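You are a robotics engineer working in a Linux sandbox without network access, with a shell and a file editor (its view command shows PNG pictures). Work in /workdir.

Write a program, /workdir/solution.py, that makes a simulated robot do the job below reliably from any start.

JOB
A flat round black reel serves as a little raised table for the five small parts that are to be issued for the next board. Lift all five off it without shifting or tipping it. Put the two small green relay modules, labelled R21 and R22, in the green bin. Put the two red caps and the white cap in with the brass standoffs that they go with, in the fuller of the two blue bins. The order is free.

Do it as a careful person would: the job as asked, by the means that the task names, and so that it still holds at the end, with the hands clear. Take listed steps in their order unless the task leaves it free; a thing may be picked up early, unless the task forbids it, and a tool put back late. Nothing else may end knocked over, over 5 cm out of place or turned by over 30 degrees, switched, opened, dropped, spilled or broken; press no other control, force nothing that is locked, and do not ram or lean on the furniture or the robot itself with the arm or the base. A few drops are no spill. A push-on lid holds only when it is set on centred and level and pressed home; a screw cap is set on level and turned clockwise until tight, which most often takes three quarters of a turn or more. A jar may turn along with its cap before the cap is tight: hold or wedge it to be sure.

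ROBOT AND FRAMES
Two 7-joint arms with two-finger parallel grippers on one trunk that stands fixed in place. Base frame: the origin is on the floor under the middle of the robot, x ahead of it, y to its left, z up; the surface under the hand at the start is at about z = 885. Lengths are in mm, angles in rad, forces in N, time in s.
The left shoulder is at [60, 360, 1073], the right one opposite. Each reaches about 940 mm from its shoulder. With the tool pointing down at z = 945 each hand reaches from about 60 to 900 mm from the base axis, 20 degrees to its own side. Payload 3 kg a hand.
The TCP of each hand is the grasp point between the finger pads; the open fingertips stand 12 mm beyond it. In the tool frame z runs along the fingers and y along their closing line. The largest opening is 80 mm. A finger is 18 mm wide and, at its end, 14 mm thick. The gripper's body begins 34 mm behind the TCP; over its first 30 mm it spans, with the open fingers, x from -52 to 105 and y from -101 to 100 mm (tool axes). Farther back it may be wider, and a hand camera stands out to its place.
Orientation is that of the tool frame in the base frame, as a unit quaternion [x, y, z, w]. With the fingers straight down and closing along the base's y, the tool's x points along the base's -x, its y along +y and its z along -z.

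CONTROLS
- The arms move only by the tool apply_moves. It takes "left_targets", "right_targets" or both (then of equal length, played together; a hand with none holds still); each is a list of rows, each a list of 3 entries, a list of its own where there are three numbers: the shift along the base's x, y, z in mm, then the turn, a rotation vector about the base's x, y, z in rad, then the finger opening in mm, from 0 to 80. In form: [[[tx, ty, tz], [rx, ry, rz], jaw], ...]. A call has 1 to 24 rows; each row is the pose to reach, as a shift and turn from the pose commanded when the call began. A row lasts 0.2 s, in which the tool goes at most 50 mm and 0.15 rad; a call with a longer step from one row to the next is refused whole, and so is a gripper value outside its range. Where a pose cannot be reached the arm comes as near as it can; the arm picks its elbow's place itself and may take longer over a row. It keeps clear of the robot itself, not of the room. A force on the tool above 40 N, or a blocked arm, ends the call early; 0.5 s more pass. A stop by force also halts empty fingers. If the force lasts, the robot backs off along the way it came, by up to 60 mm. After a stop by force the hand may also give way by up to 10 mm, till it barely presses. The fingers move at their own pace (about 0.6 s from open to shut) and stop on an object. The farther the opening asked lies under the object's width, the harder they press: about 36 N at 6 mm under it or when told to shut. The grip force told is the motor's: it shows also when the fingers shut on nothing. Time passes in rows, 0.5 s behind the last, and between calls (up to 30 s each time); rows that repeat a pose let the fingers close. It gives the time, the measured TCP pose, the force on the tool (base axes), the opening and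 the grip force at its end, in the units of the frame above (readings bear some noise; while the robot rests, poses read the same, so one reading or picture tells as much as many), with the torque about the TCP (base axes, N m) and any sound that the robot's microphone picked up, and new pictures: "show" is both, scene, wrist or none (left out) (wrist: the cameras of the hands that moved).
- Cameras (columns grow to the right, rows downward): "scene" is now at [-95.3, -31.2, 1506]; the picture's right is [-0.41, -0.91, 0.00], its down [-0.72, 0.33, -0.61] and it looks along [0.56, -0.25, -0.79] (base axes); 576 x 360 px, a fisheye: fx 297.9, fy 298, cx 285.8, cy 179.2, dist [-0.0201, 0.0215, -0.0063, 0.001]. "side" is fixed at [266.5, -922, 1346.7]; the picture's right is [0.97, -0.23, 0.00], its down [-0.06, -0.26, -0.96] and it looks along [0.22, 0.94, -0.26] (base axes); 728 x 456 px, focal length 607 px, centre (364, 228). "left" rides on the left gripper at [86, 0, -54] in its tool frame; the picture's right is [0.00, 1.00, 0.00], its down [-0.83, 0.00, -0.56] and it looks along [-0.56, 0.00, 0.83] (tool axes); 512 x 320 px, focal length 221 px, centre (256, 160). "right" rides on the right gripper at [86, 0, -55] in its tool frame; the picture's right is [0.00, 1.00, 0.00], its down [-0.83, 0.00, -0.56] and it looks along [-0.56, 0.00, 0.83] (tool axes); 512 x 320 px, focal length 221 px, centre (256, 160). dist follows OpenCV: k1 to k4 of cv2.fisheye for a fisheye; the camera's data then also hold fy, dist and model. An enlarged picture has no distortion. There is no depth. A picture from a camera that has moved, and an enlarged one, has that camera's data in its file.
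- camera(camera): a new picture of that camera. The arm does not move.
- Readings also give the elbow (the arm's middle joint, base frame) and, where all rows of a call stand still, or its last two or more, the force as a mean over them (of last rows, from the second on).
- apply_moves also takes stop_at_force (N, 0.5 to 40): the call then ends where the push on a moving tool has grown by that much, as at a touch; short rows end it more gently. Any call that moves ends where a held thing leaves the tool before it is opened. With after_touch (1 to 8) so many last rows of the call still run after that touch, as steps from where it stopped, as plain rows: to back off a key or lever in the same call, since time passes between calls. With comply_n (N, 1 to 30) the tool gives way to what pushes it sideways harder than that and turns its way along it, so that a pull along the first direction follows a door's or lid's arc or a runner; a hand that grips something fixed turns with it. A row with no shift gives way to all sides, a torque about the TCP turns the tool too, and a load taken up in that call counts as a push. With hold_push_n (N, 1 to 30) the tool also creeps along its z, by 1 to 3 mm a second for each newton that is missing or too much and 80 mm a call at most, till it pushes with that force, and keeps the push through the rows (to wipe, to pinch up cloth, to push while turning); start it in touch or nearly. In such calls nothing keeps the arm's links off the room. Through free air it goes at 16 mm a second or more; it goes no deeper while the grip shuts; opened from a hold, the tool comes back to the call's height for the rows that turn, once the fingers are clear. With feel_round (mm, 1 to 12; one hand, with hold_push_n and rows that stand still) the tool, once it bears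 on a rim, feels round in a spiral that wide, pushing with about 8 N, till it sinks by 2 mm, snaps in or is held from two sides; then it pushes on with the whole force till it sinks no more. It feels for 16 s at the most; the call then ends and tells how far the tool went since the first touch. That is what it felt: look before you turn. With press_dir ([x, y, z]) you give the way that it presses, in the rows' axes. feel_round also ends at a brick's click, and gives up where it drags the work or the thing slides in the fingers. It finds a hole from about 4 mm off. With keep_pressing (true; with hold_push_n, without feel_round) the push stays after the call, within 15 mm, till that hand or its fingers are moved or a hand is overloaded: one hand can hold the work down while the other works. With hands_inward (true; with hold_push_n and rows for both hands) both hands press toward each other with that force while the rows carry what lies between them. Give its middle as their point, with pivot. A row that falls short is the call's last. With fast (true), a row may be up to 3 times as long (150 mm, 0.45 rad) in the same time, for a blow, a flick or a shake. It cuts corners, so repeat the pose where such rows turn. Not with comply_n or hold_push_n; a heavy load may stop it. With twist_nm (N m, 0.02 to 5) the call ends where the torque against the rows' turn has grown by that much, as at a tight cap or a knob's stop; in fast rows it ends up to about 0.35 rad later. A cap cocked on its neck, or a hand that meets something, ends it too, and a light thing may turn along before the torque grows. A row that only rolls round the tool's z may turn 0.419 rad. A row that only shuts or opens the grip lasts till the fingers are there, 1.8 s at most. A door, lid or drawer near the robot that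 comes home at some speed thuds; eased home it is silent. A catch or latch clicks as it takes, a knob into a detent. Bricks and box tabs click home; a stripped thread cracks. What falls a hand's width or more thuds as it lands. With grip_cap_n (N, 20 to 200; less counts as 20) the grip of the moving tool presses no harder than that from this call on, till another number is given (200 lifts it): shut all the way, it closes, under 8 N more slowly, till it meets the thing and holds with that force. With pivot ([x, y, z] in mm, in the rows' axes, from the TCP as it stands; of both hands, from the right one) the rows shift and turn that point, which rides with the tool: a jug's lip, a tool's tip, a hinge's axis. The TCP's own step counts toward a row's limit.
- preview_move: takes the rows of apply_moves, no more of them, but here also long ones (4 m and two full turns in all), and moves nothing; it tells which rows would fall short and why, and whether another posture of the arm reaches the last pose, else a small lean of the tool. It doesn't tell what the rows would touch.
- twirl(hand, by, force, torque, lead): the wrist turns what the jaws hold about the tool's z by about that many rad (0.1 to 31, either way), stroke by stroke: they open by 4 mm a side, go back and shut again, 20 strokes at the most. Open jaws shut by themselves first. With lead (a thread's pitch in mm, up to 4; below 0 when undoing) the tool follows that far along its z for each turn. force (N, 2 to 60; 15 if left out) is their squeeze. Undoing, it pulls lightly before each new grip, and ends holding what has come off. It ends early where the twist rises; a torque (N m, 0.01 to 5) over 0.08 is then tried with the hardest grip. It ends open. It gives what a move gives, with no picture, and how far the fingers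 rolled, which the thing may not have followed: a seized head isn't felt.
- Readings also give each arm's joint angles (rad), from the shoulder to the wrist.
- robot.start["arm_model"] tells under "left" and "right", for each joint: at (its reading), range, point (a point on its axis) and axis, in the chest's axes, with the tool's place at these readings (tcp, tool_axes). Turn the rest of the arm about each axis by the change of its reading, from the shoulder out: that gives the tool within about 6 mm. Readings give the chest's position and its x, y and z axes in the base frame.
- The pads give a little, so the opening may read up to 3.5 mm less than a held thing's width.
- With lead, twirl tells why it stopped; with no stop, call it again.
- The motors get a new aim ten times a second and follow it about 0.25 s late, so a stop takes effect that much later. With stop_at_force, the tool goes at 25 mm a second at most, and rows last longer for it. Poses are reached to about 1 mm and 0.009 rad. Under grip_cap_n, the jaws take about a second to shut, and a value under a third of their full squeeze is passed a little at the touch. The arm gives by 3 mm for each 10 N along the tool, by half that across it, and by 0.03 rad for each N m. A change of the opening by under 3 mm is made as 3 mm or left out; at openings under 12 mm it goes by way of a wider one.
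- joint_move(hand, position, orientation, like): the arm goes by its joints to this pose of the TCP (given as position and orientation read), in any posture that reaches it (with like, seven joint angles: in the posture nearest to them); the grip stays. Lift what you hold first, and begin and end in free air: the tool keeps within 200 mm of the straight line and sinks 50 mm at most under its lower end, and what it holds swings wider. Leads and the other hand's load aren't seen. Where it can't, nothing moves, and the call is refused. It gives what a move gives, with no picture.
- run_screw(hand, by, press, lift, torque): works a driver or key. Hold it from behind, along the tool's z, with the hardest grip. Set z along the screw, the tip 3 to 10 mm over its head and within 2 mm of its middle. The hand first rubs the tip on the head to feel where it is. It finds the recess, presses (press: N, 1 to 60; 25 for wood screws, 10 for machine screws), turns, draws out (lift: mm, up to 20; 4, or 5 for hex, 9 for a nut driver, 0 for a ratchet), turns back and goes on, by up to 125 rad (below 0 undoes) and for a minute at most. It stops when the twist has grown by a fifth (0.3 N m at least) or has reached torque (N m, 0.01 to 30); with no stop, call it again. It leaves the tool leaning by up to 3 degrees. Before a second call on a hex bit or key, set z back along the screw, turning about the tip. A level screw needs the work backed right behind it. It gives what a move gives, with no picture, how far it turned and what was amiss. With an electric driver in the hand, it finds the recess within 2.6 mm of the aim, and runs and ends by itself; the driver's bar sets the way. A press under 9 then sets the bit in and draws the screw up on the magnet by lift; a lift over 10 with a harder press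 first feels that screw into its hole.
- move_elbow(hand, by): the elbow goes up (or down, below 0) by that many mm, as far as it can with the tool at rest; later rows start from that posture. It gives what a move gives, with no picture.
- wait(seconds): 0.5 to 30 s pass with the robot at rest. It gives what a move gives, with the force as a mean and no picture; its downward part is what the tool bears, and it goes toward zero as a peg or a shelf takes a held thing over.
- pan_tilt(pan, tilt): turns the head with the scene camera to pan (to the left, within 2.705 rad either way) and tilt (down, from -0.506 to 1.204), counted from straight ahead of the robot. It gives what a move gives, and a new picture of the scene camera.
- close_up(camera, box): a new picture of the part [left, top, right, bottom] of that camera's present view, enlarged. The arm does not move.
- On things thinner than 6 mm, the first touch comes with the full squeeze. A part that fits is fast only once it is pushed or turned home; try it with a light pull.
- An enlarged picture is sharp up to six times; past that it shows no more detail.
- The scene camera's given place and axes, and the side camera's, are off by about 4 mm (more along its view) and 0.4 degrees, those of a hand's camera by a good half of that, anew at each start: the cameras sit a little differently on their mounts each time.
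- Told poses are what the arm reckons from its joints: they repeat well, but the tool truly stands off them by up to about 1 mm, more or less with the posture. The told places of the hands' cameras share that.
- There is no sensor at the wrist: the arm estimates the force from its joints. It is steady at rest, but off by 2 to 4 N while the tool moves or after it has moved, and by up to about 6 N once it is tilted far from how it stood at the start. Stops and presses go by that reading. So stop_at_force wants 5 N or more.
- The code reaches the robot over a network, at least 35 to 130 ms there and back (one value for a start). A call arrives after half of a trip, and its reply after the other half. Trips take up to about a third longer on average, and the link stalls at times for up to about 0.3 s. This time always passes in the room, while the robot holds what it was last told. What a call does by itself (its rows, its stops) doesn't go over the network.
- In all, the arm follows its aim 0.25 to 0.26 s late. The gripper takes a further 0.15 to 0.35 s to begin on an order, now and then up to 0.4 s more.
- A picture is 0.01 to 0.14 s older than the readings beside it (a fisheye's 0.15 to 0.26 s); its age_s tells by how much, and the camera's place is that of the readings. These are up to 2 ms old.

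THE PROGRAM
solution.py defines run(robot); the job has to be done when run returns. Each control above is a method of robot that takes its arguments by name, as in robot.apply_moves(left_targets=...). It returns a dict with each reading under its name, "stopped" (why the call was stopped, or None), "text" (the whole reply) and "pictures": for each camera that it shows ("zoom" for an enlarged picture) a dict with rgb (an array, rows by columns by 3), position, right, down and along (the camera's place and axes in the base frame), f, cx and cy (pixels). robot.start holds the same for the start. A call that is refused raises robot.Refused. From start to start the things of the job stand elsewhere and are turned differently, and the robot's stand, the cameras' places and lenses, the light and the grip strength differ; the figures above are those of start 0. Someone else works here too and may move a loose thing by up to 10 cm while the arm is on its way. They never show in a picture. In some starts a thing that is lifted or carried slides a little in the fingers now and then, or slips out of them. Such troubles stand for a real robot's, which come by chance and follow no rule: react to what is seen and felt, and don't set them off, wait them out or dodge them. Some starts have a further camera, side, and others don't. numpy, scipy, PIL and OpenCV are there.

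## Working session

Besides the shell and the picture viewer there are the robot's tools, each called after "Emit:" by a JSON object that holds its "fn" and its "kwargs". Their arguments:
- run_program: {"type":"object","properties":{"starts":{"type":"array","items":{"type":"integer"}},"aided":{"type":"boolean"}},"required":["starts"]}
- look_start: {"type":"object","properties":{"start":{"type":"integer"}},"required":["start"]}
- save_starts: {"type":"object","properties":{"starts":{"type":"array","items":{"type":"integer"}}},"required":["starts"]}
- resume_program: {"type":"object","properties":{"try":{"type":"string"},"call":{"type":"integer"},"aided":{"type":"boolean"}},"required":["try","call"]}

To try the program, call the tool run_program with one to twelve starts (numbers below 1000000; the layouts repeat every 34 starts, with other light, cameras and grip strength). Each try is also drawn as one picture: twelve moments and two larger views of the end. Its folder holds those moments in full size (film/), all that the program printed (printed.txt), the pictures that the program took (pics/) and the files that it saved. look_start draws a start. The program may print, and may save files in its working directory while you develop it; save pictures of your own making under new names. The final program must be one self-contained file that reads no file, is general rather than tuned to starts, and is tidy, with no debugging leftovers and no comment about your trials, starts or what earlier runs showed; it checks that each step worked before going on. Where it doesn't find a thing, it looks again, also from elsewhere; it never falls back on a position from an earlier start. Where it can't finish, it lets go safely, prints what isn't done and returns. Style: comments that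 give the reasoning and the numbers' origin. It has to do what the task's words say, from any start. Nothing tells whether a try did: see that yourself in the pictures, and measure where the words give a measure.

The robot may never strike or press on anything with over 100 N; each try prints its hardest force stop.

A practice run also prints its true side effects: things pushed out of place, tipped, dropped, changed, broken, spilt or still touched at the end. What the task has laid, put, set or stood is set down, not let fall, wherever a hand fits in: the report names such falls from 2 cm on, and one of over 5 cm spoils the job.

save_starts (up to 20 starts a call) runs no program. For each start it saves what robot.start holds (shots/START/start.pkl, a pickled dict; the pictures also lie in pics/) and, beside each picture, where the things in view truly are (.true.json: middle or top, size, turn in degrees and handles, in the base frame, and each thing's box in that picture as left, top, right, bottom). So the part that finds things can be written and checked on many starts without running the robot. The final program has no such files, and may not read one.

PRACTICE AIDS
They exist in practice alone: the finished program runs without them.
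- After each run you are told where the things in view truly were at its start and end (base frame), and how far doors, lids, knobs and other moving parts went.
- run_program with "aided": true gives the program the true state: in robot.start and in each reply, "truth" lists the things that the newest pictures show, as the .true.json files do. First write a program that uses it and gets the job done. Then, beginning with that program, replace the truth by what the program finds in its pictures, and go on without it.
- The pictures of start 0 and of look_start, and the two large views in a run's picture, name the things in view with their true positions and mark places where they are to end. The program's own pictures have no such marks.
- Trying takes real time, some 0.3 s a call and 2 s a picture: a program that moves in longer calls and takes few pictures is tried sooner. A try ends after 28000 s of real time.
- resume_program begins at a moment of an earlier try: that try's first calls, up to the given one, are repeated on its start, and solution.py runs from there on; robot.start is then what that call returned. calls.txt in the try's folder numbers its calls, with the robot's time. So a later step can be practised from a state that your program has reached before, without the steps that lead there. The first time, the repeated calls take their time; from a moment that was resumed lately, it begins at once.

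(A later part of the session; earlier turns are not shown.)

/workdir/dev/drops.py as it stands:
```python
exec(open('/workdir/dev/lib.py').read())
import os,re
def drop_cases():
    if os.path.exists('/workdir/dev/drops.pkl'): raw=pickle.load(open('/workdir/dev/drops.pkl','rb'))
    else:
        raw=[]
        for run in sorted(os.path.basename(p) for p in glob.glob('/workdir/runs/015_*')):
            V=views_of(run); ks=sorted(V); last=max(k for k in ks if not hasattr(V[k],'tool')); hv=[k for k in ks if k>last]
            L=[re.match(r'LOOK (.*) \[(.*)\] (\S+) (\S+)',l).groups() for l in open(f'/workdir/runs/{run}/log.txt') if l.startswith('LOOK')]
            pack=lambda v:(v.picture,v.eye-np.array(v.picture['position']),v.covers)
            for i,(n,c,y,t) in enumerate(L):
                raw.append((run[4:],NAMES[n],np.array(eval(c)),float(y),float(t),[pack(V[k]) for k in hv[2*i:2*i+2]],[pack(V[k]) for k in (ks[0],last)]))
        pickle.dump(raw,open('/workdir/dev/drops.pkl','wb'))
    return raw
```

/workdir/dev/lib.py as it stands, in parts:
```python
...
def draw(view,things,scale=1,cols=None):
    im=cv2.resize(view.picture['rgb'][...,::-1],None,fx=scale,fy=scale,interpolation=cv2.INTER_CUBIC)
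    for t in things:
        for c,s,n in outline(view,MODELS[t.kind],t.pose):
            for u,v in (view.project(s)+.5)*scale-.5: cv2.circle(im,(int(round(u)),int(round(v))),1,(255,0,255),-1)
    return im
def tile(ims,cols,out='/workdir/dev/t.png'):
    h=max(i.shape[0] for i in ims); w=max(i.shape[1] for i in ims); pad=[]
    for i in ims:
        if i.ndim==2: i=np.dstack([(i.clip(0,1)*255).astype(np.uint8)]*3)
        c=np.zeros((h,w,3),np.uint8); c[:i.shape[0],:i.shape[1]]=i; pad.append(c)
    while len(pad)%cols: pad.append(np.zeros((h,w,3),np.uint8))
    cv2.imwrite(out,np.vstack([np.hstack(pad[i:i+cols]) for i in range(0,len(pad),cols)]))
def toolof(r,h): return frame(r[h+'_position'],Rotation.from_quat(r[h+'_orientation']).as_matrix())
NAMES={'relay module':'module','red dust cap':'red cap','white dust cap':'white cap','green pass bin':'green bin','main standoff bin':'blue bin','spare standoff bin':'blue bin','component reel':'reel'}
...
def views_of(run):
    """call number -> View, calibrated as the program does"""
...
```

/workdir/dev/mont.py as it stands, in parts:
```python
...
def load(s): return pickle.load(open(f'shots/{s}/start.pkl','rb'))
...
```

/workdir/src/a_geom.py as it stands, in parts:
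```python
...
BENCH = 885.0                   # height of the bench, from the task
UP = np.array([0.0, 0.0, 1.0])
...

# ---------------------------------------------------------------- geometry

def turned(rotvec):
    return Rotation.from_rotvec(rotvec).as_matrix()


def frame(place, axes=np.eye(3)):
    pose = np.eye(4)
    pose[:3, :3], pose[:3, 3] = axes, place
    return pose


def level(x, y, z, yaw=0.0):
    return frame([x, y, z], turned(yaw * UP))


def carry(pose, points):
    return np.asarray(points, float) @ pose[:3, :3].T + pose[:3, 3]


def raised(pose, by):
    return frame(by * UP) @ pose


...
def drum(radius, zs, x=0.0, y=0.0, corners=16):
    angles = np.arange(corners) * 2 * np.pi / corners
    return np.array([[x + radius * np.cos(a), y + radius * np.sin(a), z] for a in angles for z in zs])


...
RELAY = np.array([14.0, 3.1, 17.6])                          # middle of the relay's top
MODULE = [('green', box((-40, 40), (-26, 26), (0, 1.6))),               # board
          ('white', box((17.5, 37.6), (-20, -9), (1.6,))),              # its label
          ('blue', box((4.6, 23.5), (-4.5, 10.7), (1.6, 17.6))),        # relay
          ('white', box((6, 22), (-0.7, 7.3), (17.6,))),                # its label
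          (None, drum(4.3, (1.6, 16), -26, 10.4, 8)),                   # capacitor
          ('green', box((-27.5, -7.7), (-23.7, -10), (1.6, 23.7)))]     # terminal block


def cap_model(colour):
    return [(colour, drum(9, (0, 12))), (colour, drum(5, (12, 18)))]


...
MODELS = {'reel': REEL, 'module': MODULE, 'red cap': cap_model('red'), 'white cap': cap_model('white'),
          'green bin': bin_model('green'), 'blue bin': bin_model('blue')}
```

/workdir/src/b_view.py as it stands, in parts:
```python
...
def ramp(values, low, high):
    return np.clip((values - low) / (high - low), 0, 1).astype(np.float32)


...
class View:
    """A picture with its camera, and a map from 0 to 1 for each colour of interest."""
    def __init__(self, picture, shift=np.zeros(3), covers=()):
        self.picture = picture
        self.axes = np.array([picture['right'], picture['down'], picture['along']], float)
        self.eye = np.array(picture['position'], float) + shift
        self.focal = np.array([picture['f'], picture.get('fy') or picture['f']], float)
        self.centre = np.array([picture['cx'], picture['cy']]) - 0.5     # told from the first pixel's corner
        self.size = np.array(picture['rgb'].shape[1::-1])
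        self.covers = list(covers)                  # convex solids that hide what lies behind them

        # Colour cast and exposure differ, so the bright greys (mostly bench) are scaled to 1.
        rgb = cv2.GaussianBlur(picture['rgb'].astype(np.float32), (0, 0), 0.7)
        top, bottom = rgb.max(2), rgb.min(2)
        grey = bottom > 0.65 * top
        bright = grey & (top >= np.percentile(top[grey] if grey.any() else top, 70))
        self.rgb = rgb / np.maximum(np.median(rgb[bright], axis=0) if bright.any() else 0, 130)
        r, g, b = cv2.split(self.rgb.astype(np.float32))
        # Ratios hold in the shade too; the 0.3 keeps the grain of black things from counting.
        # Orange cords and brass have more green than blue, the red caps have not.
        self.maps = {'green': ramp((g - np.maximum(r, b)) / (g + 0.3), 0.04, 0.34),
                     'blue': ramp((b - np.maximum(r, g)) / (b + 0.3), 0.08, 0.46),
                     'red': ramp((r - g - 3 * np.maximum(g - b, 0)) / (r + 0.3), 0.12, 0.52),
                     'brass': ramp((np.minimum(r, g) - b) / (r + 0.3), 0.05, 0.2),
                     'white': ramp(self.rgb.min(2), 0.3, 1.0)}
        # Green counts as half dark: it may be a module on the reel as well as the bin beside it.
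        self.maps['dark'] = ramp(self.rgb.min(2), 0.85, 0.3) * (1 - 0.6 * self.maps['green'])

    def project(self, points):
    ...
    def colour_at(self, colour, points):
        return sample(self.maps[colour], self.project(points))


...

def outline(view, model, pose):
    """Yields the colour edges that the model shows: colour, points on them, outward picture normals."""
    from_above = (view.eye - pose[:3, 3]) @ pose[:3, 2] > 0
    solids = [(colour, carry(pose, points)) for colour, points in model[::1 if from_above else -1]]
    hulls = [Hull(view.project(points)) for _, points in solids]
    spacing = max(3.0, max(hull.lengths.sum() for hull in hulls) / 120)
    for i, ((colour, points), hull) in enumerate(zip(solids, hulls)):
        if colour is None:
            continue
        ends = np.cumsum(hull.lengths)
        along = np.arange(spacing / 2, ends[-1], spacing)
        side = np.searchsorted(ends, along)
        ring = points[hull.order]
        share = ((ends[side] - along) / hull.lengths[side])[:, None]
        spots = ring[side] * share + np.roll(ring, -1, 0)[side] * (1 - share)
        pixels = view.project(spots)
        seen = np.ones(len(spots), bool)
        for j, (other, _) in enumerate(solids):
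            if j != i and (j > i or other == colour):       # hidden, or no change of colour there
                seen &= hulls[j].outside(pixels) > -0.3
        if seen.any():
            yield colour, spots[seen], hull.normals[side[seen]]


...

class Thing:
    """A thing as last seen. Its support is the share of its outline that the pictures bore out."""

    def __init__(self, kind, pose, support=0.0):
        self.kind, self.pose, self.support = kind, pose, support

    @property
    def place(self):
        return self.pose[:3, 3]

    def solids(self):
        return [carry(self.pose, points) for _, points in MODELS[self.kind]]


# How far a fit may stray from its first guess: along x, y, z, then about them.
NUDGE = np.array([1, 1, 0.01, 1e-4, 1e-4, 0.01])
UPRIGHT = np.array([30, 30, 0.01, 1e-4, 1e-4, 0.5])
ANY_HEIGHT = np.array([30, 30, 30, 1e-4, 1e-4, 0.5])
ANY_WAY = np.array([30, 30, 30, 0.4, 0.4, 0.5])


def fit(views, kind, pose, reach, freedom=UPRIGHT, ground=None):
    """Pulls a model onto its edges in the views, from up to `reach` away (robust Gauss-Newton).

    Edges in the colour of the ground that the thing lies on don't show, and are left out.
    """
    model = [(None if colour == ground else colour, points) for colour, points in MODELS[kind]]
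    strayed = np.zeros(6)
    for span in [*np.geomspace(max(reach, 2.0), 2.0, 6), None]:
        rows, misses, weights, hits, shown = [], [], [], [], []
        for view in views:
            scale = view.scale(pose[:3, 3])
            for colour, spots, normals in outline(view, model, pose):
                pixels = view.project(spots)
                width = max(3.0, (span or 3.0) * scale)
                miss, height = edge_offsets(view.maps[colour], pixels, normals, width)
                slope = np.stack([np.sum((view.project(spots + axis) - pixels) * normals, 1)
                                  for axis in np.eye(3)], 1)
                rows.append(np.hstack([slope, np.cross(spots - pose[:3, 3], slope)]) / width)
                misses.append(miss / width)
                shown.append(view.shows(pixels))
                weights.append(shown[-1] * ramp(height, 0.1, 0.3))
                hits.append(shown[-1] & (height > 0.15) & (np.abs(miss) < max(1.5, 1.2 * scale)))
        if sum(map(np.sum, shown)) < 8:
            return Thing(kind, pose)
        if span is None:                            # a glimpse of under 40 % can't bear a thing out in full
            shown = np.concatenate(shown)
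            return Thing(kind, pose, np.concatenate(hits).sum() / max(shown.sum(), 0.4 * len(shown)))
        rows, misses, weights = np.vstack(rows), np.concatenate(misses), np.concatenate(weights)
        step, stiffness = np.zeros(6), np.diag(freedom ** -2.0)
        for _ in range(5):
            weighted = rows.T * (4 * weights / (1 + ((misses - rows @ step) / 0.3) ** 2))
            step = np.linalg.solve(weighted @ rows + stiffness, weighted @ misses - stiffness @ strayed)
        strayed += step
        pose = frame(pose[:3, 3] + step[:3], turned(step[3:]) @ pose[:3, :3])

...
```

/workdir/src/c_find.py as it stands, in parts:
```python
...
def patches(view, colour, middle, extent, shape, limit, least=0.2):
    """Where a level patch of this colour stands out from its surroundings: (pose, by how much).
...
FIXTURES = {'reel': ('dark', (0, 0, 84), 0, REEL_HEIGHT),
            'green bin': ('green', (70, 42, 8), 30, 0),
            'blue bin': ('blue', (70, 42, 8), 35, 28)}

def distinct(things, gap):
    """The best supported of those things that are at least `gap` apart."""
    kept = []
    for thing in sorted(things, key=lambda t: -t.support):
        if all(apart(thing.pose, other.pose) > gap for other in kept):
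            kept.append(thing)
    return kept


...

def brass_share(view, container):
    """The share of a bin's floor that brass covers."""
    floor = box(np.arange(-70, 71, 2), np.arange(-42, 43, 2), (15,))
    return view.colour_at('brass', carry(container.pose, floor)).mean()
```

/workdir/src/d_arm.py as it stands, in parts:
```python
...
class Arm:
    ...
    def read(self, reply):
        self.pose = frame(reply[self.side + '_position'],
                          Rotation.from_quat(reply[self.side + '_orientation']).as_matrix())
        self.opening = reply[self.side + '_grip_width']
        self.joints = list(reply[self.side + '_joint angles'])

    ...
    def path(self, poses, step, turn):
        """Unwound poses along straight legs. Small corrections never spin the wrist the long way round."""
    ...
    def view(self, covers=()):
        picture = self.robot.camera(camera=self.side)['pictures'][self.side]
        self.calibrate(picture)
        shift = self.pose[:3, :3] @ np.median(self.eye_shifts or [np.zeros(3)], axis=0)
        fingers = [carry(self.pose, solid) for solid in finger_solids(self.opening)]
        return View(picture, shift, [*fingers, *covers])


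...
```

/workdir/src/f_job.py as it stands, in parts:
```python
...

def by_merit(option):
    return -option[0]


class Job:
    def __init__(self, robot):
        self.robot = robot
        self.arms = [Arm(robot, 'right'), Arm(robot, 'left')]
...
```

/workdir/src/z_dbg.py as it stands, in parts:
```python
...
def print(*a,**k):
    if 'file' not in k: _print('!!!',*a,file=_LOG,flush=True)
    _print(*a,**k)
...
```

View /workdir/dev/t.png

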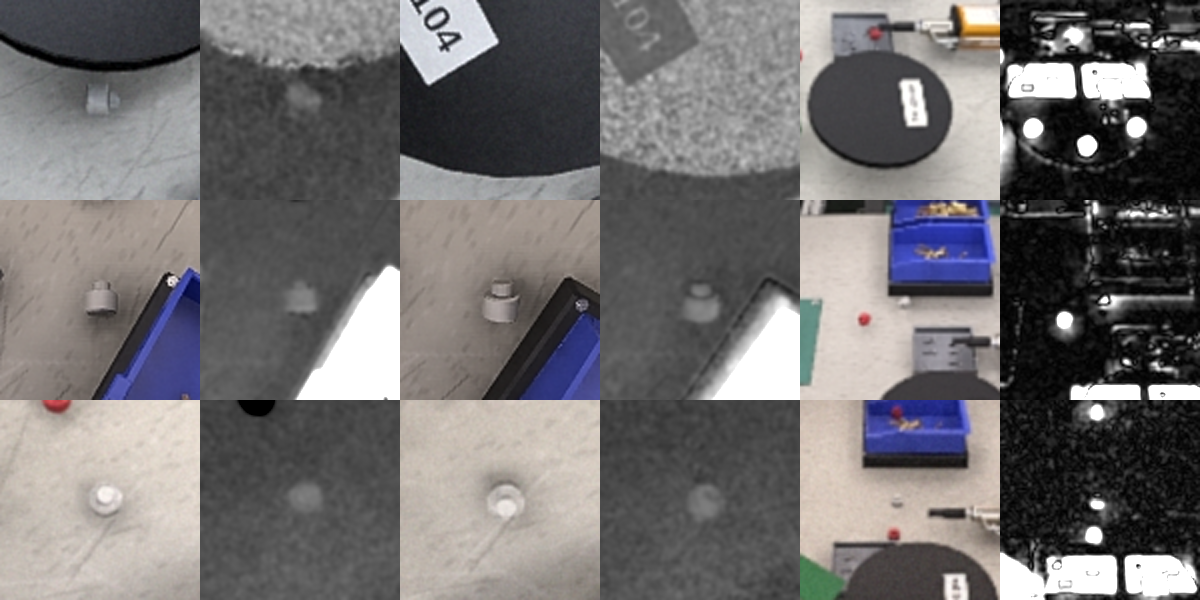

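```bash
cd /workdir && grep -h "find_fixtures \[reel\]" runs/015_*/log.txt | grep -v 965.0 | cut -c28-80; grep -h "find_fixtures \[blue" runs/015_*/log.txt | cut -c32-150; python3 - <<'E'
p='src/b_view.py'; s=open(p).read()
s=s.replace('''        # Green counts as half dark''','''        # Against the beige bench a white cap shows only by its hue: about 4 % more blue than red.
        hue = cv2.GaussianBlur((b - r) / ((b + r) / 2 + 0.1), (0, 0), 0.8)
        self.maps['cool'] = ramp(hue, 0.005, 0.05) * ramp(hue, 0.14, 0.09) * ramp(self.rgb.min(2), 0.35, 0.5)
        # Green counts as half dark''')
a=s.index('class Thing:'); b=s.index('# How far a fit may')
s=s[:a]+'''class Thing:
    """A thing as last seen. Its support is the share of its outline that the pictures bore out."""

    def __init__(self, kind, pose, model=None, support=0.0):
        self.kind, self.pose, self.model, self.support = kind, pose, model or MODELS[kind], support
        self.place = pose[:3, 3]
        self.solids = [carry(pose, points) for _, points in self.model]
        corners = np.vstack(self.solids)
        self.middle, self.foot = (corners.min(0) + corners.max(0)) / 2, corners[:, 2].min()

    def at(self, pose, support=0.0):
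        return Thing(self.kind, pose, self.model, support)


'''+s[b:]
a=s.index('def fit('); b=s.index('    strayed = np.zeros(6)')
s=s[:a]+'''def fit(views, thing, reach, freedom=UPRIGHT):
    """Pulls a thing's model onto its edges in the views, from up to `reach` away (robust Gauss-Newton)."""
    pose = thing.pose
'''+s[b:]
s=s.replace("outline(view, model, pose):\n                pixels","outline(view, thing.model, pose):\n                pixels")
s=s.replace("return Thing(kind, pose)\n","return thing.at(pose)\n").replace("return Thing(kind, pose, np.conc","return thing.at(pose, np.conc")
s=s.replace("ANY_WAY = np.array([30, 30, 30, 0.4, 0.4, 0.5])","ANY_TILT = np.array([30, 30, 0.01, 0.4, 0.4, 0.5])\nANY_WAY = np.array([30, 30, 30, 0.4, 0.4, 0.5])")
open(p,'w').write(s)

p='src/c_find.py'; s=open(p).read()
a=s.index('def distinct'); b=s.index('def brass_share')
s=s[:a]+'''def best_fit(views, guesses, reach, freedom):
    """Fits each guess, and the best two again from nearer."""
    rough = sorted((fit(views, guess, reach, freedom) for guess in guesses), key=lambda t: -t.support)
    return max((fit(views, thing, reach / 3, freedom) for thing in rough[:2]), key=lambda t: t.support)


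def distinct(rated, gap):
    """Of (merit, thing) pairs, the things that have no better one within `gap`; the best first."""
    kept = []
    for _, thing in sorted(rated, key=by_merit):
        if all(np.linalg.norm(thing.middle - other.middle) > gap for other in kept):
            kept.append(thing)
    return kept


def find_fixtures(views, kind, middle, extent):
    """The reel or the bins near `middle`, likeliest first. With two views their height is measured."""
    colour, shape, above, height = FIXTURES[kind]
    middle, rated = np.array([*middle[:2], BENCH + height + above]), []
    for seed, contrast in patches(views[0], colour, middle, extent, shape, 3 + int(extent / 60)):
        thing = best_fit(views, [Thing(kind, seed @ level(0, 0, -above, turn)) for turn in (0, np.pi)], 25,
                         ANY_HEIGHT if len(views) > 1 else UPRIGHT)
        if thing.support > 0.55:                    # green boards have a bin's size, but not its plain colour
            rated.append((thing.support * contrast, thing))
    return distinct(rated, 90)


def find_modules(views, floor, extent, ground):
    """Yields (merit, module). They are known by the blue relay, or else by the plain green back."""
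    model = [(None if colour == ground else colour, points) for colour, points in MODULE]
    turns = [level(0, 0, 0, yaw) for yaw in np.arange(12) * np.pi / 6]
    for seed, _ in patches(views[0], 'blue', floor + 13 * UP, extent + 15, (0, 0, 9), 4, 0.15):
        flat = [Thing('module', seed @ turn @ frame([*-RELAY[:2], -13]), model) for turn in turns]
        part = best_fit(views, flat, 9, UPRIGHT)
        yield part.support + 0.1, part              # flat on the floor is likeliest, and measured best
        if part.support < 0.7:
            on_edge = [part.at(seed @ turn @ frame([0, 0, 16], ON_EDGE) @ frame(-RELAY * [1, 1, 0.5]))
                       for turn in turns]
            part = best_fit(views, flat + on_edge, 12, ANY_WAY)
            yield part.support, part
    if ground != 'green':
        for seed, _ in patches(views[0], 'green', floor + 19 * UP, extent, (34, 20, 5), 4, 0.35):
            part = best_fit(views, [Thing('module', seed @ turn @ frame([0, 0, 0], UPSIDE_DOWN), model)
                                    for turn in turns[::6]], 12, ANY_WAY)
            yield part.support - 0.15, part         # a bare rectangle is weaker evidence


def find_caps(views, kind, floor, extent, ground):
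    """Yields (merit, cap), standing or lying. Lettering and glints are told by their dark gaps."""
    colour = 'cool' if (kind, ground) == ('white cap', 'bench') else kind.split()[0]
    model = cap_model(colour)
    for seed, _ in patches(views[0], colour, floor + 9 * UP, extent, (0, 0, 8), 8):
        part = fit(views, Thing(kind, raised(seed, -9), model), 5)
        if part.support < 0.8:
            lying = [part.at(seed @ level(0, 0, 0, yaw) @ frame([0, 8, 0], ON_EDGE))
                     for yaw in np.arange(8) * np.pi / 4]
            other = best_fit(views, [part, *lying], 6, ANY_WAY if len(views) > 1 else ANY_TILT)
            part = other if other.support > part.support + 0.15 else part
        core = carry(part.pose, np.vstack([drum(6, (3, 9)), drum(3, (6,)), drum(2, (14,), corners=8)]))
        whole = min(np.mean(view.colour_at(colour, core) > 0.2) for view in views)
        yield part.support - 3 * (1 - whole), part


def find_parts(views, kind, floor, extent, ground=None):
    """The parts of a kind that rest on a level floor, within `extent` of that point on it."""
    if kind == 'module':
        rated = find_modules(views, floor, extent, ground)
    else:
        rated = find_caps(views, kind, floor, extent, ground)
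    return distinct([(merit, part) for merit, part in rated if merit > 0.5 and -8 < part.foot - floor[2] < 25],
                    25 if kind == 'module' else 14)


'''+s[b:]
open(p,'w').write(s)

p='src/a_geom.py'; s=open(p).read()
s=s.replace('''# ---------------------------------------------------------------- geometry
''','''def by_merit(option):
    """Sorts tuples that begin with their merit, the best first."""
    return -option[0]


# ---------------------------------------------------------------- geometry
''')
s=s.replace('''def cap_model(colour):''','''ON_EDGE, UPSIDE_DOWN = turned([np.pi / 2, 0, 0]), turned([np.pi, 0, 0])     # how a fallen part may lie


def cap_model(colour):''').replace("# terminal block\n\n\nON_EDGE","# terminal block\nON_EDGE")
open(p,'w').write(s)
E
cat > dev/v2.py <<'E'
exec(open('/workdir/dev/drops.py').read())
import time
ims=[]
for run,kind,c,yaw,tilt,vs,hs in drop_cases():
    views=[View(*v) for v in vs]; t=time.time()
    z,g=(965,None) if c[2]>960 else (888,'green') if kind=='module' and (c[2]==900 or c[2]==916) else (920,'blue') if c[2]>920 else (885,'bench')
    F=find_parts(views,kind,np.array([c[0]+20,c[1]-20,z]),150 if g=='bench' else 80,g)
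    out=[]
    for f in F:
        mid=carry(f.pose,[0,0,11.85 if kind=='module' else 9]); e=mid-c
        out.append((f'ERR {e}' if np.linalg.norm(e)<15 else f'other {mid.round()}')+f' t{np.degrees(np.arccos(f.pose[2,2])):.0f} s{f.support:.2f}')
    print(run,kind,c,tilt,'|',' ; '.join(out),f'({time.time()-t:.0f}s)')
    ims.append(draw(views[0],F,1.3)[30:270,200:460])
tile(ims,5)
E
python3 dev/v2.py
```

```text
 [<reel [369.4, -100.3, 964.2] y2 t0 s0.80>] 
 [<reel [318.8, -50.6, 964.7] y0 t0 s0.82>] 
 [<reel [419.9, -49.9, 964.3] y-5 t0 s0.82>] 
 [<reel [321.5, -50.5, 963.7] y-178 t0 s0.84>] 
 [<reel [319.1, -49.1, 964.6] y180 t0 s0.82>] 
 [<blue bin [750.6, -109.3, 913.0] y-90 t0 s0.72> <blue bin [871.8, -114.8, 913.0] y-88 t0 s0.62>] 
 [<blue bin [743.4, -110.7, 913.0] y-90 t0 s0.91> <blue bin [862.9, -114.7, 913.0] y-91 t0 s0.68>] 
 [<blue bin [686.0, -62.2, 913.0] y-90 t0 s0.70> <blue bin [803.0, -66.6, 913.0] y-87 t0 s0.60>] 
 [<blue bin [693.9, -60.1, 913.0] y-90 t0 s0.91> <blue bin [812.0, -64.2, 913.0] y-90 t0 s0.88>] 
 [<blue bin [788.6, -57.8, 913.0] y-90 t0 s0.69> <blue bin [900.5, -61.3, 913.0] y-89 t0 s0.61>] 
 [<blue bin [792.7, -60.4, 913.0] y-90 t0 s0.98> <blue bin [912.0, -63.9, 913.0] y-90 t0 s1.00>] 
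 [<blue bin [687.8, -57.4, 913.0] y-90 t0 s0.72> <blue bin [809.3, -62.5, 913.0] y-86 t0 s0.62>] 
 [<blue bin [692.4, -58.3, 913.0] y-90 t0 s0.98> <blue bin [810.7, -61.8, 913.0] y-90 t0 s0.96>] 
 [<blue bin [690.6, -53.4, 913.0] y-90 t0 s0.72>] 
 [<blue bin [691.2, -58.4, 913.0] y-90 t0 s0.74> <blue bin [812.4, -62.2, 913.0] y-90 t0 s0.86>] 
start16 module [358.  26. 909.] 98.0 | ERR [-1.17 -0.65  0.36] t97 s0.68 (3s)
start16 module [392.  90. 900.] 0.0 | other [332.  35. 912.] t94 s0.94 ; ERR [-1.31  0.88 -0.15] t0 s0.83 (1s)
start16 red cap [519.   3. 894.] 0.0 | other [ 557. -115.  898.] t12 s0.85 ; ERR [-0.83  0.4  -0.  ] t0 s0.74 (0s)
start16 white cap [ 439. -142.  894.] 90.0 |  (1s)
start16 red cap [ 558. -117.  897.] 90.0 |  (0s)
start21 module [282.  98. 900.] 0.0 | other [292.  87. 918.] t21 s0.82 (1s)
start21 module [294.  89. 916.] 21.0 | ERR [-2.25 -1.9   0.86] t23 s0.81 (1s)
start21 red cap [572.  60. 894.] 90.0 | ERR [-1.32  1.16  1.31] t84 s0.85 ; other [441. -97. 896.] t35 s0.81 (0s)
start21 white cap [611.   0. 894.] 90.0 |  (1s)
start21 red cap [441. -99. 894.] 0.0 | ERR [-1.68  1.06 -0.  ] t0 s0.73 (0s)
start22 module [550.  92. 893.] 161.0 | other [481.  50. 897.] t0 s0.77 (1s)
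start22 module [482.  50. 897.] 0.0 | ERR [-1.    0.64 -0.15] t0 s0.85 (1s)
start22 red cap [826. -85. 925.] 90.0 | ERR [0.02 2.86 4.  ] t0 s0.84 (0s)
start22 white cap [ 572. -160.  894.] 0.0 |  (1s)
start22 red cap [604. -98. 894.] 0.0 |  (0s)
start3 module [355.  -3. 977.] 0.0 | other [324. -51. 985.] t20 s0.76 ; ERR [ 0.55 -0.49 -0.15] t0 s0.58 (3s)
start3 module [323. -50. 985.] 21.0 | ERR [ 0.43 -0.64 -0.67] t20 s0.84 ; other [355.  -4. 977.] t0 s0.49 (3s)
start3 red cap [275.  10. 974.] 0.0 | ERR [-0.08 -0.31 -0.  ] t0 s1.00 (0s)
start3 white cap [250. -50. 974.] 0.0 | ERR [ 0.53 -0.49 -0.  ] t0 s0.77 (1s)
start3 red cap [561. -60. 894.] 90.0 | ERR [ 0.32  0.09 -0.87] t82 s0.89 (0s)
start7 module [333. 101. 897.] 0.0 | ERR [-0.41  0.47 -0.15] t0 s0.76 (1s)
start7 module [393.  85. 893.] 161.0 | other [332. 102. 897.] t0 s0.67 (1s)
start7 red cap [486. -22. 894.] 0.0 | ERR [-0.38  1.45 -0.  ] t0 s0.71 (0s)
start7 white cap [554. -29. 894.] 0.0 | ERR [-0.13  2.11 -0.  ] t0 s0.59 (1s)
start7 red cap [727. -31. 931.] 0.0 |  (0s)
```

```bash
cd /workdir && cat > dev/v3.py <<'E'
exec(open('/workdir/dev/drops.py').read())
ims=[]
for run,kind,c,yaw,tilt,vs,hs in drop_cases():
    if (run,c[0]) not in [('start22',550),('start7',393),('start21',611),('start7',727),('start7',554),('start7',486)]: continue
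    views=[View(*v) for v in vs]
    z,g=(920,'blue') if c[2]>920 else (885,'bench'); fl=np.array([c[0]+20,c[1]-20,z])
    R=list(find_modules(views,fl,150,g) if kind=='module' else find_caps(views,kind,fl,150,g))
    print(run,kind,c,tilt)
    for m,f in R:
        mid=carry(f.pose,[0,0,11.85 if kind=='module' else 9])
        print(f'    m{m:.2f} s{f.support:.2f} e{(mid-c).round()} t{np.degrees(np.arccos(f.pose[2,2])):.0f} foot{f.foot-z:.0f}')
    F=[f for m,f in R if np.linalg.norm(f.middle-c)<30]
    for v in views:
        u,w=v.project(c[None])[0].astype(int); sl=np.s_[max(w-45,0)*3:(w+45)*3,(u-50)*3:(u+50)*3]
        col={'module':'green','red cap':'red','white cap':'cool'}[kind]
        im=cv2.resize(v.picture['rgb'][...,::-1] if kind!='white cap' else (np.dstack([v.maps[col]]*3)*255).astype(np.uint8),None,fx=3,fy=3,interpolation=cv2.INTER_CUBIC)
        for t in F:
            for _,s,n in outline(v,t.model,t.pose):
                for a,b in (v.project(s)+.5)*3-.5: cv2.circle(im,(int(round(a)),int(round(b))),1,(255,0,255),-1)
        ims.append(im[sl])
tile(ims,4)
E
python3 dev/v3.py
```

```text
start21 white cap [611.   0. 894.] 90.0
    m0.03 s0.56 e[ 0. -1.  0.] t0 foot0
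    m-2.89 s0.11 e[ -67. -169.    0.] t0 foot-0
    m-3.00 s0.00 e[165. -38.   0.] t0 foot0
    m0.08 s0.29 e[-65. -20.   0.] t0 foot0
    m0.35 s0.35 e[-133.  -62.   -0.] t0 foot-0
    m-0.43 s0.27 e[-126.  -19.    0.] t0 foot0
    m-1.33 s0.44 e[-65. -98.   0.] t0 foot0
    m0.03 s0.51 e[-65. -81.  -0.] t0 foot-0
start22 module [550.  92. 893.] 161.0
    m0.87 s0.77 e[-69. -42.   4.] t0 foot-0
    m0.32 s0.47 e[100. 114.   0.] t159 foot-1
    m0.47 s0.62 e[-43.  93.  14.] t175 foot11
    m0.39 s0.54 e[-69.  69.  20.] t157 foot8
    m0.81 s0.96 e[-0. -0.  0.] t159 foot-11
start7 module [393.  85. 893.] 161.0
    m0.77 s0.67 e[-61.  17.   4.] t0 foot0
    m0.70 s0.70 e[-60.  17.   5.] t2 foot-1
    m0.68 s0.83 e[-1.  1. -0.] t162 foot-10
    m0.63 s0.78 e[156. 112.  -5.] t167 foot-16
start7 red cap [486. -22. 894.] 0.0
    m0.71 s0.71 e[-0.  1. -0.] t0 foot-0
start7 white cap [554. -29. 894.] 0.0
    m-3.00 s0.00 e[  38. -169.    0.] t0 foot0
    m0.59 s0.59 e[-0.  2. -0.] t0 foot-0
    m-2.39 s0.61 e[-97.  90.  -0.] t0 foot-0
    m-2.74 s0.15 e[ -94. -148.    0.] t0 foot0
    m-2.42 s0.37 e[163.  53.  -0.] t0 foot-0
    m-0.04 s0.60 e[-96.  12.   9.] t107 foot9
    m-2.39 s0.18 e[ -93. -154.    0.] t0 foot0
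    m-2.74 s0.26 e[-109.   80.   -0.] t0 foot-0
start7 red cap [727. -31. 931.] 0.0
    m0.41 s0.73 e[ 1. -1.  1.] t17 foot1
```

View /workdir/dev/t.png

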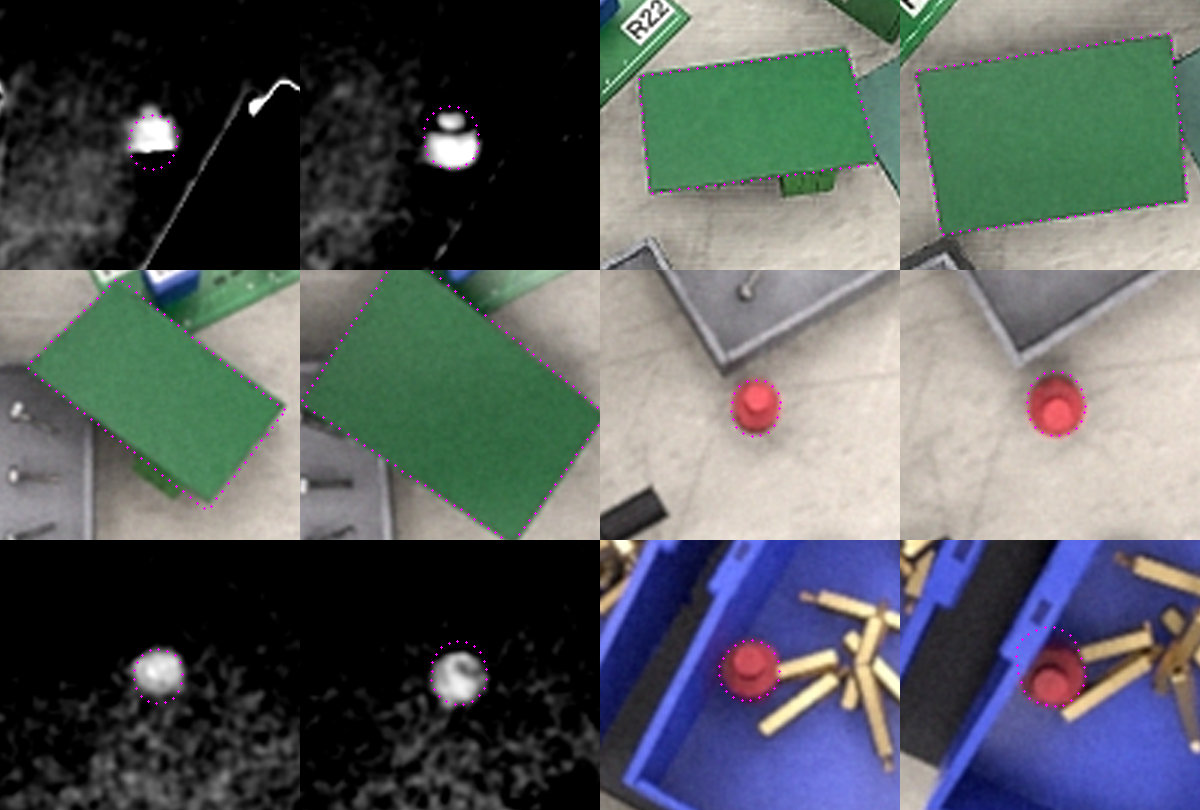

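```bash
cd /workdir && python3 - <<'E'
p='src/c_find.py'; s=open(p).read()
a=s.index("    if ground != 'green':"); b=s.index('def find_parts')
s=s[:a]+'''    if ground != 'green':
        for seed, _ in patches(views[0], 'green', floor + 19 * UP, extent, (34, 20, 5), 4, 0.35):
            back = best_fit(views, [Thing('module', seed @ frame([0, 0, 0], UPSIDE_DOWN), model)], 12, ANY_WAY)
            # A bare rectangle is weaker evidence, and the same both ways round: it rests on its high side.
            part = min((back.at(back.pose @ turn, back.support) for turn in turns[::6]),
                       key=lambda way: abs(way.foot - floor[2]))
            yield part.support - 0.25, part


def find_caps(views, kind, floor, extent, ground):
    """Yields (merit, cap), standing or lying. Lettering and glints are told from it by their dark gaps."""
    colour = 'cool' if (kind, ground) == ('white cap', 'bench') else kind.split()[0]
    core = np.vstack([drum(6, (3, 9)), drum(3, (6,)), drum(2, (14,), corners=8)])

    def merit(cap):
        return cap.support - 2.5 * np.mean([view.colour_at(colour, carry(cap.pose, core)) < 0.2 for view in views])

    for seed, _ in patches(views[0], colour, floor + 9 * UP, extent, (0, 0, 8), 8):
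        part = fit(views, Thing(kind, raised(seed, -9), cap_model(colour)), 5)
        yield merit(part) + 0.1, part
        if merit(part) < 0.75:
            lying = [part.at(seed @ level(0, 0, 0, yaw) @ frame([0, 8, 0], ON_EDGE))
                     for yaw in np.arange(8) * np.pi / 4]
            part = best_fit(views, [part, *lying], 6, ANY_WAY if len(views) > 1 else ANY_TILT)
            yield merit(part), part


'''+s[b:]
s=s.replace("-8 < part.foot","-7 < part.foot")
open(p,'w').write(s)
E
python3 dev/v2.py | grep -v "module.*| ERR[^;]*$"
cat > dev/v4.py <<'E'
exec(open('/workdir/dev/lib.py').read())
import os
# every open-handed view of reel / blue bin: merits of true caps and of phantoms
tp={};fp={}
for run in sys.argv[1:]:
    V=views_of(run); n=0
    for k,v in V.items():
        if not hasattr(v,'tool') or not v.truth: continue
        T={t['name']:t for t in v.truth if 'centre' in t}
        for name,z,g in (('component reel',965,None),('main standoff bin',928,'blue')):
            if name not in T: continue
            c=np.array([*T[name]['centre'][:2],z],float); u=v.project(c[None])[0]
            if np.abs(u-[256,150]).max()>75 or not 170<np.linalg.norm(v.eye-c)<260: continue
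            n+=1
            if n>9: continue
            for kind in ('red cap','white cap'):
                true=[np.array(t['centre']) for t in v.truth if NAMES.get(t['name'])==kind and np.linalg.norm(np.array(t['centre'])-c)<90]
                R=[(m,p) for m,p in find_caps([v],kind,c,85,g) if (np.linalg.norm(p.place[:2]-c[:2])<85 if g is None else abs(p.middle[0]-c[0])<46 and abs(p.middle[1]-c[1])<75)]
                for t in true: tp.setdefault((name,kind),[]).append(max([m for m,p in R if np.linalg.norm((p.middle-t)[:2])<8],default=-9))
                fp.setdefault((name,kind),[]).append(max([m for m,p in R if all(np.linalg.norm((p.middle-t)[:2])>14 for t in true)],default=-9))
for k in fp: print(k,'true low',np.sort(tp.get(k,[]))[:8],len(tp.get(k,[])),'phantom high',np.sort(fp[k])[::-1][:6])
E
python3 dev/v4.py 013_start0 014_start14 014_start19 014_start7 014_start11 014_start21 015_start22 015_start21 015_start7 015_start16
```

```text
start16 module [392.  90. 900.] 0.0 | other [332.  35. 912.] t94 s0.94 ; ERR [-1.31  0.88 -0.15] t0 s0.83 (1s)
start16 red cap [519.   3. 894.] 0.0 | other [ 557. -115.  898.] t12 s0.85 ; ERR [-0.83  0.4  -0.  ] t0 s0.74 (0s)
start16 white cap [ 439. -142.  894.] 90.0 | other [ 539. -135.  911.] t96 s0.55 (1s)
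start16 red cap [ 558. -117.  897.] 90.0 | ERR [-0.55  0.67 -0.42] t95 s0.66 (0s)
start21 module [282.  98. 900.] 0.0 | other [292.  87. 918.] t21 s0.82 (1s)
start21 red cap [572.  60. 894.] 90.0 | ERR [-1.32  1.16  1.31] t84 s0.85 ; other [441. -97. 896.] t35 s0.81 (0s)
start21 white cap [611.   0. 894.] 90.0 |  (1s)
start21 red cap [441. -99. 894.] 0.0 | ERR [-1.68  1.06 -0.  ] t0 s0.73 (0s)
start22 module [550.  92. 893.] 161.0 | other [481.  50. 897.] t0 s0.77 ; ERR [-0.19 -0.04  0.14] t159 s0.96 (1s)
start22 module [482.  50. 897.] 0.0 | ERR [-1.    0.64 -0.15] t0 s0.85 ; other [550.  92. 893.] t160 s0.96 (1s)
start22 red cap [826. -85. 925.] 90.0 | ERR [0.02 2.86 4.  ] t0 s0.84 (0s)
start22 white cap [ 572. -160.  894.] 0.0 |  (1s)
start22 red cap [604. -98. 894.] 0.0 |  (0s)
start3 module [355.  -3. 977.] 0.0 | other [324. -51. 985.] t20 s0.76 ; ERR [ 0.55 -0.49 -0.15] t0 s0.58 (3s)
start3 module [323. -50. 985.] 21.0 | ERR [ 0.43 -0.64 -0.67] t20 s0.84 ; other [355.  -4. 977.] t0 s0.49 (3s)
start3 red cap [275.  10. 974.] 0.0 | ERR [-0.08 -0.31 -0.  ] t0 s1.00 (0s)
start3 white cap [250. -50. 974.] 0.0 | ERR [ 0.53 -0.49 -0.  ] t0 s0.77 (1s)
start3 red cap [561. -60. 894.] 90.0 | ERR [ 0.32  0.09 -0.87] t82 s0.89 (0s)
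start7 module [333. 101. 897.] 0.0 | ERR [-0.41  0.47 -0.15] t0 s0.76 ; other [392.  85. 893.] t164 s0.86 (1s)
start7 module [393.  85. 893.] 161.0 | other [332. 102. 897.] t0 s0.67 ; ERR [-1.33  0.53 -0.14] t162 s0.83 (1s)
start7 red cap [486. -22. 894.] 0.0 | ERR [-0.16  1.7   0.14] t12 s0.83 (0s)
start7 white cap [554. -29. 894.] 0.0 | ERR [-0.13  2.11 -0.  ] t0 s0.59 (1s)
start7 red cap [727. -31. 931.] 0.0 | ERR [ 0.99 -1.54  0.78] t21 s0.73 (0s)
('component reel', 'red cap') true low [0.25 0.43 0.52 0.67 0.79 0.79 0.88 0.91] 135 phantom high [-1.38 -9.   -9.   -9.   -9.   -9.  ]
('component reel', 'white cap') true low [-9.    0.    0.26  0.77  0.79  0.79  0.83  0.83] 79 phantom high [0.85 0.83 0.82 0.81 0.8  0.8 ]
```

```bash
cd /workdir && cat > dev/v4.py <<'E'
exec(open('/workdir/dev/lib.py').read())
import os
RUNS='013_start0 014_start14 014_start19 014_start7 014_start11 014_start21 015_start22 015_start21 015_start7 015_start16'.split()+sys.argv[1:]
def capviews(run):
    f=f'/workdir/dev/cv_{run}.pkl'
    if os.path.exists(f): return pickle.load(open(f,'rb'))
    V=views_of(run); out=[]; cnt={}
    for k,v in V.items():
        if not hasattr(v,'tool') or not v.truth: continue
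        T={t['name']:t.get('centre',t.get('top')) for t in v.truth}
        for name,z,g in (('component reel',965,None),('main standoff bin',928,'blue')):
            if name not in T: continue
            c=np.array([*T[name][:2],z],float); u=v.project(c[None])[0]
            if np.abs(u-[256,160]).max()>75 or not 170<np.linalg.norm(v.eye-c)<290 or np.ptp(v.project(np.vstack(v.covers))[:,0])<200: continue
            cnt[name]=cnt.get(name,0)+1
            if cnt[name]<=6: out.append((k,(v.picture,v.eye-np.array(v.picture['position']),v.covers),v.truth,c,g))
    pickle.dump(out,open(f,'wb')); return out
tp={};fp={};bad=[]
for run in RUNS:
    for k,va,truth,c,g in capviews(run):
        v=View(*va)
        for kind in ('red cap','white cap'):
            true=[np.array(t['centre']) for t in truth if NAMES.get(t['name'])==kind and np.linalg.norm(np.array(t['centre'])-c)<90 and abs(t['centre'][2]-c[2]-5)<20]
            R=[(m,p) for m,p in find_caps([v],kind,c,85,g) if (np.linalg.norm(p.place[:2]-c[:2])<85 if g is None else abs(p.middle[0]-c[0])<46 and abs(p.middle[1]-c[1])<75)]
            for t in true:
                m=max([m for m,p in R if np.linalg.norm((p.middle-t)[:2])<9],default=-9); tp.setdefault((g,kind),[]).append(m)
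                if m<.55: bad.append((.5+(.55-m)/10,f'T {m:.2f} {run[4:]} {k}',v,t,[]))
            m,p=max([(m,p) for m,p in R if all(np.linalg.norm((p.middle-t)[:2])>14 for t in true)],default=(-9,None),key=lambda x:x[0]); fp.setdefault((g,kind),[]).append(m)
            if m>.45: bad.append((m,f'F {m:.2f} {run[4:]} {k}',v,p.middle,[p]))
for k in fp: print(k,'true low',np.sort(tp.get(k,[]))[:8],len(tp.get(k,[])),'phantom high',np.sort(fp[k])[::-1][:6])
ims=[]
bad=sorted([b for b in bad if b[1][0]=='F'],key=lambda b:-b[0])[:12]+[b for b in bad if b[1][0]=='T'][:12]
for _,txt,v,c,F in bad:
    u,w=v.project(c[None])[0].astype(int); im=draw(v,F,3)[max(w-30,0)*3:(w+30)*3,(u-35)*3:(u+35)*3].copy(); cv2.putText(im,txt,(2,14),0,.45,(0,255,255),1); ims.append(im)
if ims: tile(ims,6)
E
sed -i 's/outline(view,MODELS\[t.kind\],t.pose)/outline(view,t.model,t.pose)/' dev/lib.py; python3 dev/v4.py
```

```text
(None, 'red cap') true low [0.25 0.67 0.79 0.79 0.88 0.91 0.95 0.95] 114 phantom high [-9 -9 -9 -9 -9 -9]
(None, 'white cap') true low [-9.    0.77  0.79  0.83  0.83  0.84  0.86  0.88] 60 phantom high [0.85 0.83 0.82 0.81 0.8  0.76]
('blue', 'red cap') true low [-9.    0.75  0.75  0.79  0.81  0.85  0.85  0.85] 24 phantom high [ 0.69  0.63 -9.   -9.   -9.   -9.  ]
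('blue', 'white cap') true low [0.85 0.86 0.96 0.96] 4 phantom high [0.92 0.73 0.71 0.59 0.56 0.55]
```

View /workdir/dev/t.png

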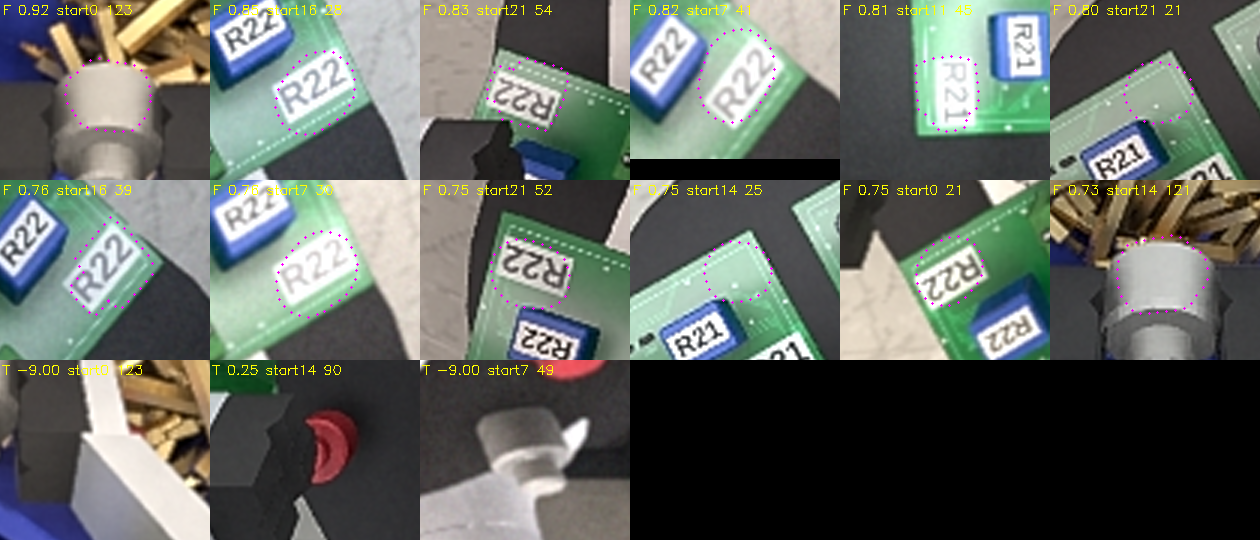

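```bash
cd /workdir && cat > dev/v5.py <<'E'
exec(open('/workdir/dev/drops.py').read())
for run,kind,c,yaw,tilt,vs,hs in drop_cases():
    if c[2]>900 or kind=='module': continue
    views=[View(*v) for v in vs]; fl=np.array([c[0],c[1],885.])
    true=[x[2] for x in drop_cases() if x[0]==run and x[1]=='white cap'][0]
    out=[]
    S=patches(views[0],'cool',fl+9*UP,130,(0,0,8),8)
    for m,f in find_caps(views,'white cap',fl,130,'bench'):
        con=min(S,key=lambda s:np.linalg.norm(s[0][:2,3]-f.middle[:2]))[1]
        ring=carry(level(*f.middle),drum(19,(-6,),corners=24)); dark=np.mean([v.colour_at('dark',ring)>.7 for v in views])
        T=np.linalg.norm(f.middle-true)<10
        if (m>.25 or T) and -7<f.foot-885<25: out.append(f"{'TRUE' if T else 'ph'} m{m:.2f} s{f.support:.2f} c{con:.2f} d{dark:.2f} h{f.foot-885:.0f}")
    print(run,kind,'|'.join(out))
E
python3 dev/v5.py
```

```text
start16 red cap ph m0.61 s0.51 c0.44 d0.69 h0|ph m0.60 s0.60 c0.44 d0.67 h-3|ph m0.55 s0.61 c0.35 d0.56 h5|ph m0.33 s0.28 c0.30 d0.08 h0|ph m0.39 s0.39 c0.23 d0.06 h-5|ph m0.52 s0.42 c0.23 d0.08 h0|ph m0.46 s0.46 c0.23 d0.04 h-5
start16 white cap ph m0.49 s0.44 c0.44 d0.40 h-0|ph m0.45 s0.56 c0.44 d0.42 h13|TRUE m-1.32 s0.26 c0.43 d0.60 h-0|ph m0.35 s0.44 c0.39 d0.12 h12
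start16 red cap ph m0.51 s0.50 c0.32 d0.25 h0|ph m0.59 s0.61 c0.32 d0.27 h-2|ph m0.45 s0.52 c0.26 d0.40 h15
start21 red cap TRUE m0.47 s0.55 c0.84 d0.04 h0|TRUE m0.46 s0.66 c0.84 d0.04 h4|ph m0.40 s0.30 c0.38 d0.38 h-0|ph m0.47 s0.47 c0.37 d0.21 h15|ph m0.34 s0.36 c0.36 d0.29 h8|ph m0.40 s0.40 c0.31 d0.15 h7|ph m0.40 s0.40 c0.27 d0.17 h10
start21 white cap TRUE m0.31 s0.56 c0.80 d0.02 h0|TRUE m0.36 s0.62 c0.80 d0.04 h-1|ph m0.40 s0.37 c0.32 d0.06 h0|ph m0.34 s0.41 c0.32 d0.17 h7|ph m0.47 s0.40 c0.31 d0.46 h-0|ph m0.51 s0.51 c0.31 d0.46 h-0|ph m0.46 s0.38 c0.24 d0.21 h-0
start21 red cap ph m0.49 s0.39 c0.57 d0.44 h-0|ph m0.44 s0.36 c0.35 d0.17 h-0|ph m0.30 s0.27 c0.35 d0.15 h-0
start22 white cap ph m0.39 s0.29 c0.56 d0.42 h-0|TRUE m-0.21 s0.45 c0.50 d0.21 h-0|TRUE m-0.55 s0.47 c0.50 d0.23 h-6
start22 red cap ph m0.28 s0.42 c0.48 d0.12 h2|ph m0.26 s0.36 c0.47 d0.04 h0|ph m0.41 s0.55 c0.47 d0.08 h9|ph m0.41 s0.41 c0.36 d0.08 h8|ph m0.25 s0.33 c0.34 d0.10 h0|ph m0.37 s0.37 c0.34 d0.10 h14
start3 red cap ph m0.43 s0.35 c0.37 d0.04 h0|ph m0.45 s0.47 c0.37 d0.04 h2
start7 red cap TRUE m0.55 s0.51 c0.69 d0.00 h-0|TRUE m0.43 s0.45 c0.69 d0.00 h-1|ph m0.51 s0.41 c0.46 d0.21 h0|ph m0.46 s0.46 c0.46 d0.21 h-1|ph m0.49 s0.39 c0.41 d0.10 h0|ph m0.46 s0.51 c0.41 d0.08 h-1|ph m0.43 s0.33 c0.37 d0.10 h0|ph m0.40 s0.40 c0.37 d0.06 h1|ph m0.38 s0.28 c0.33 d0.06 h0|ph m0.38 s0.38 c0.33 d0.04 h0
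start7 white cap TRUE m0.69 s0.59 c0.69 d0.00 h-0|TRUE m0.66 s0.68 c0.69 d0.00 h-2|ph m0.38 s0.70 c0.43 d0.15 h5
```

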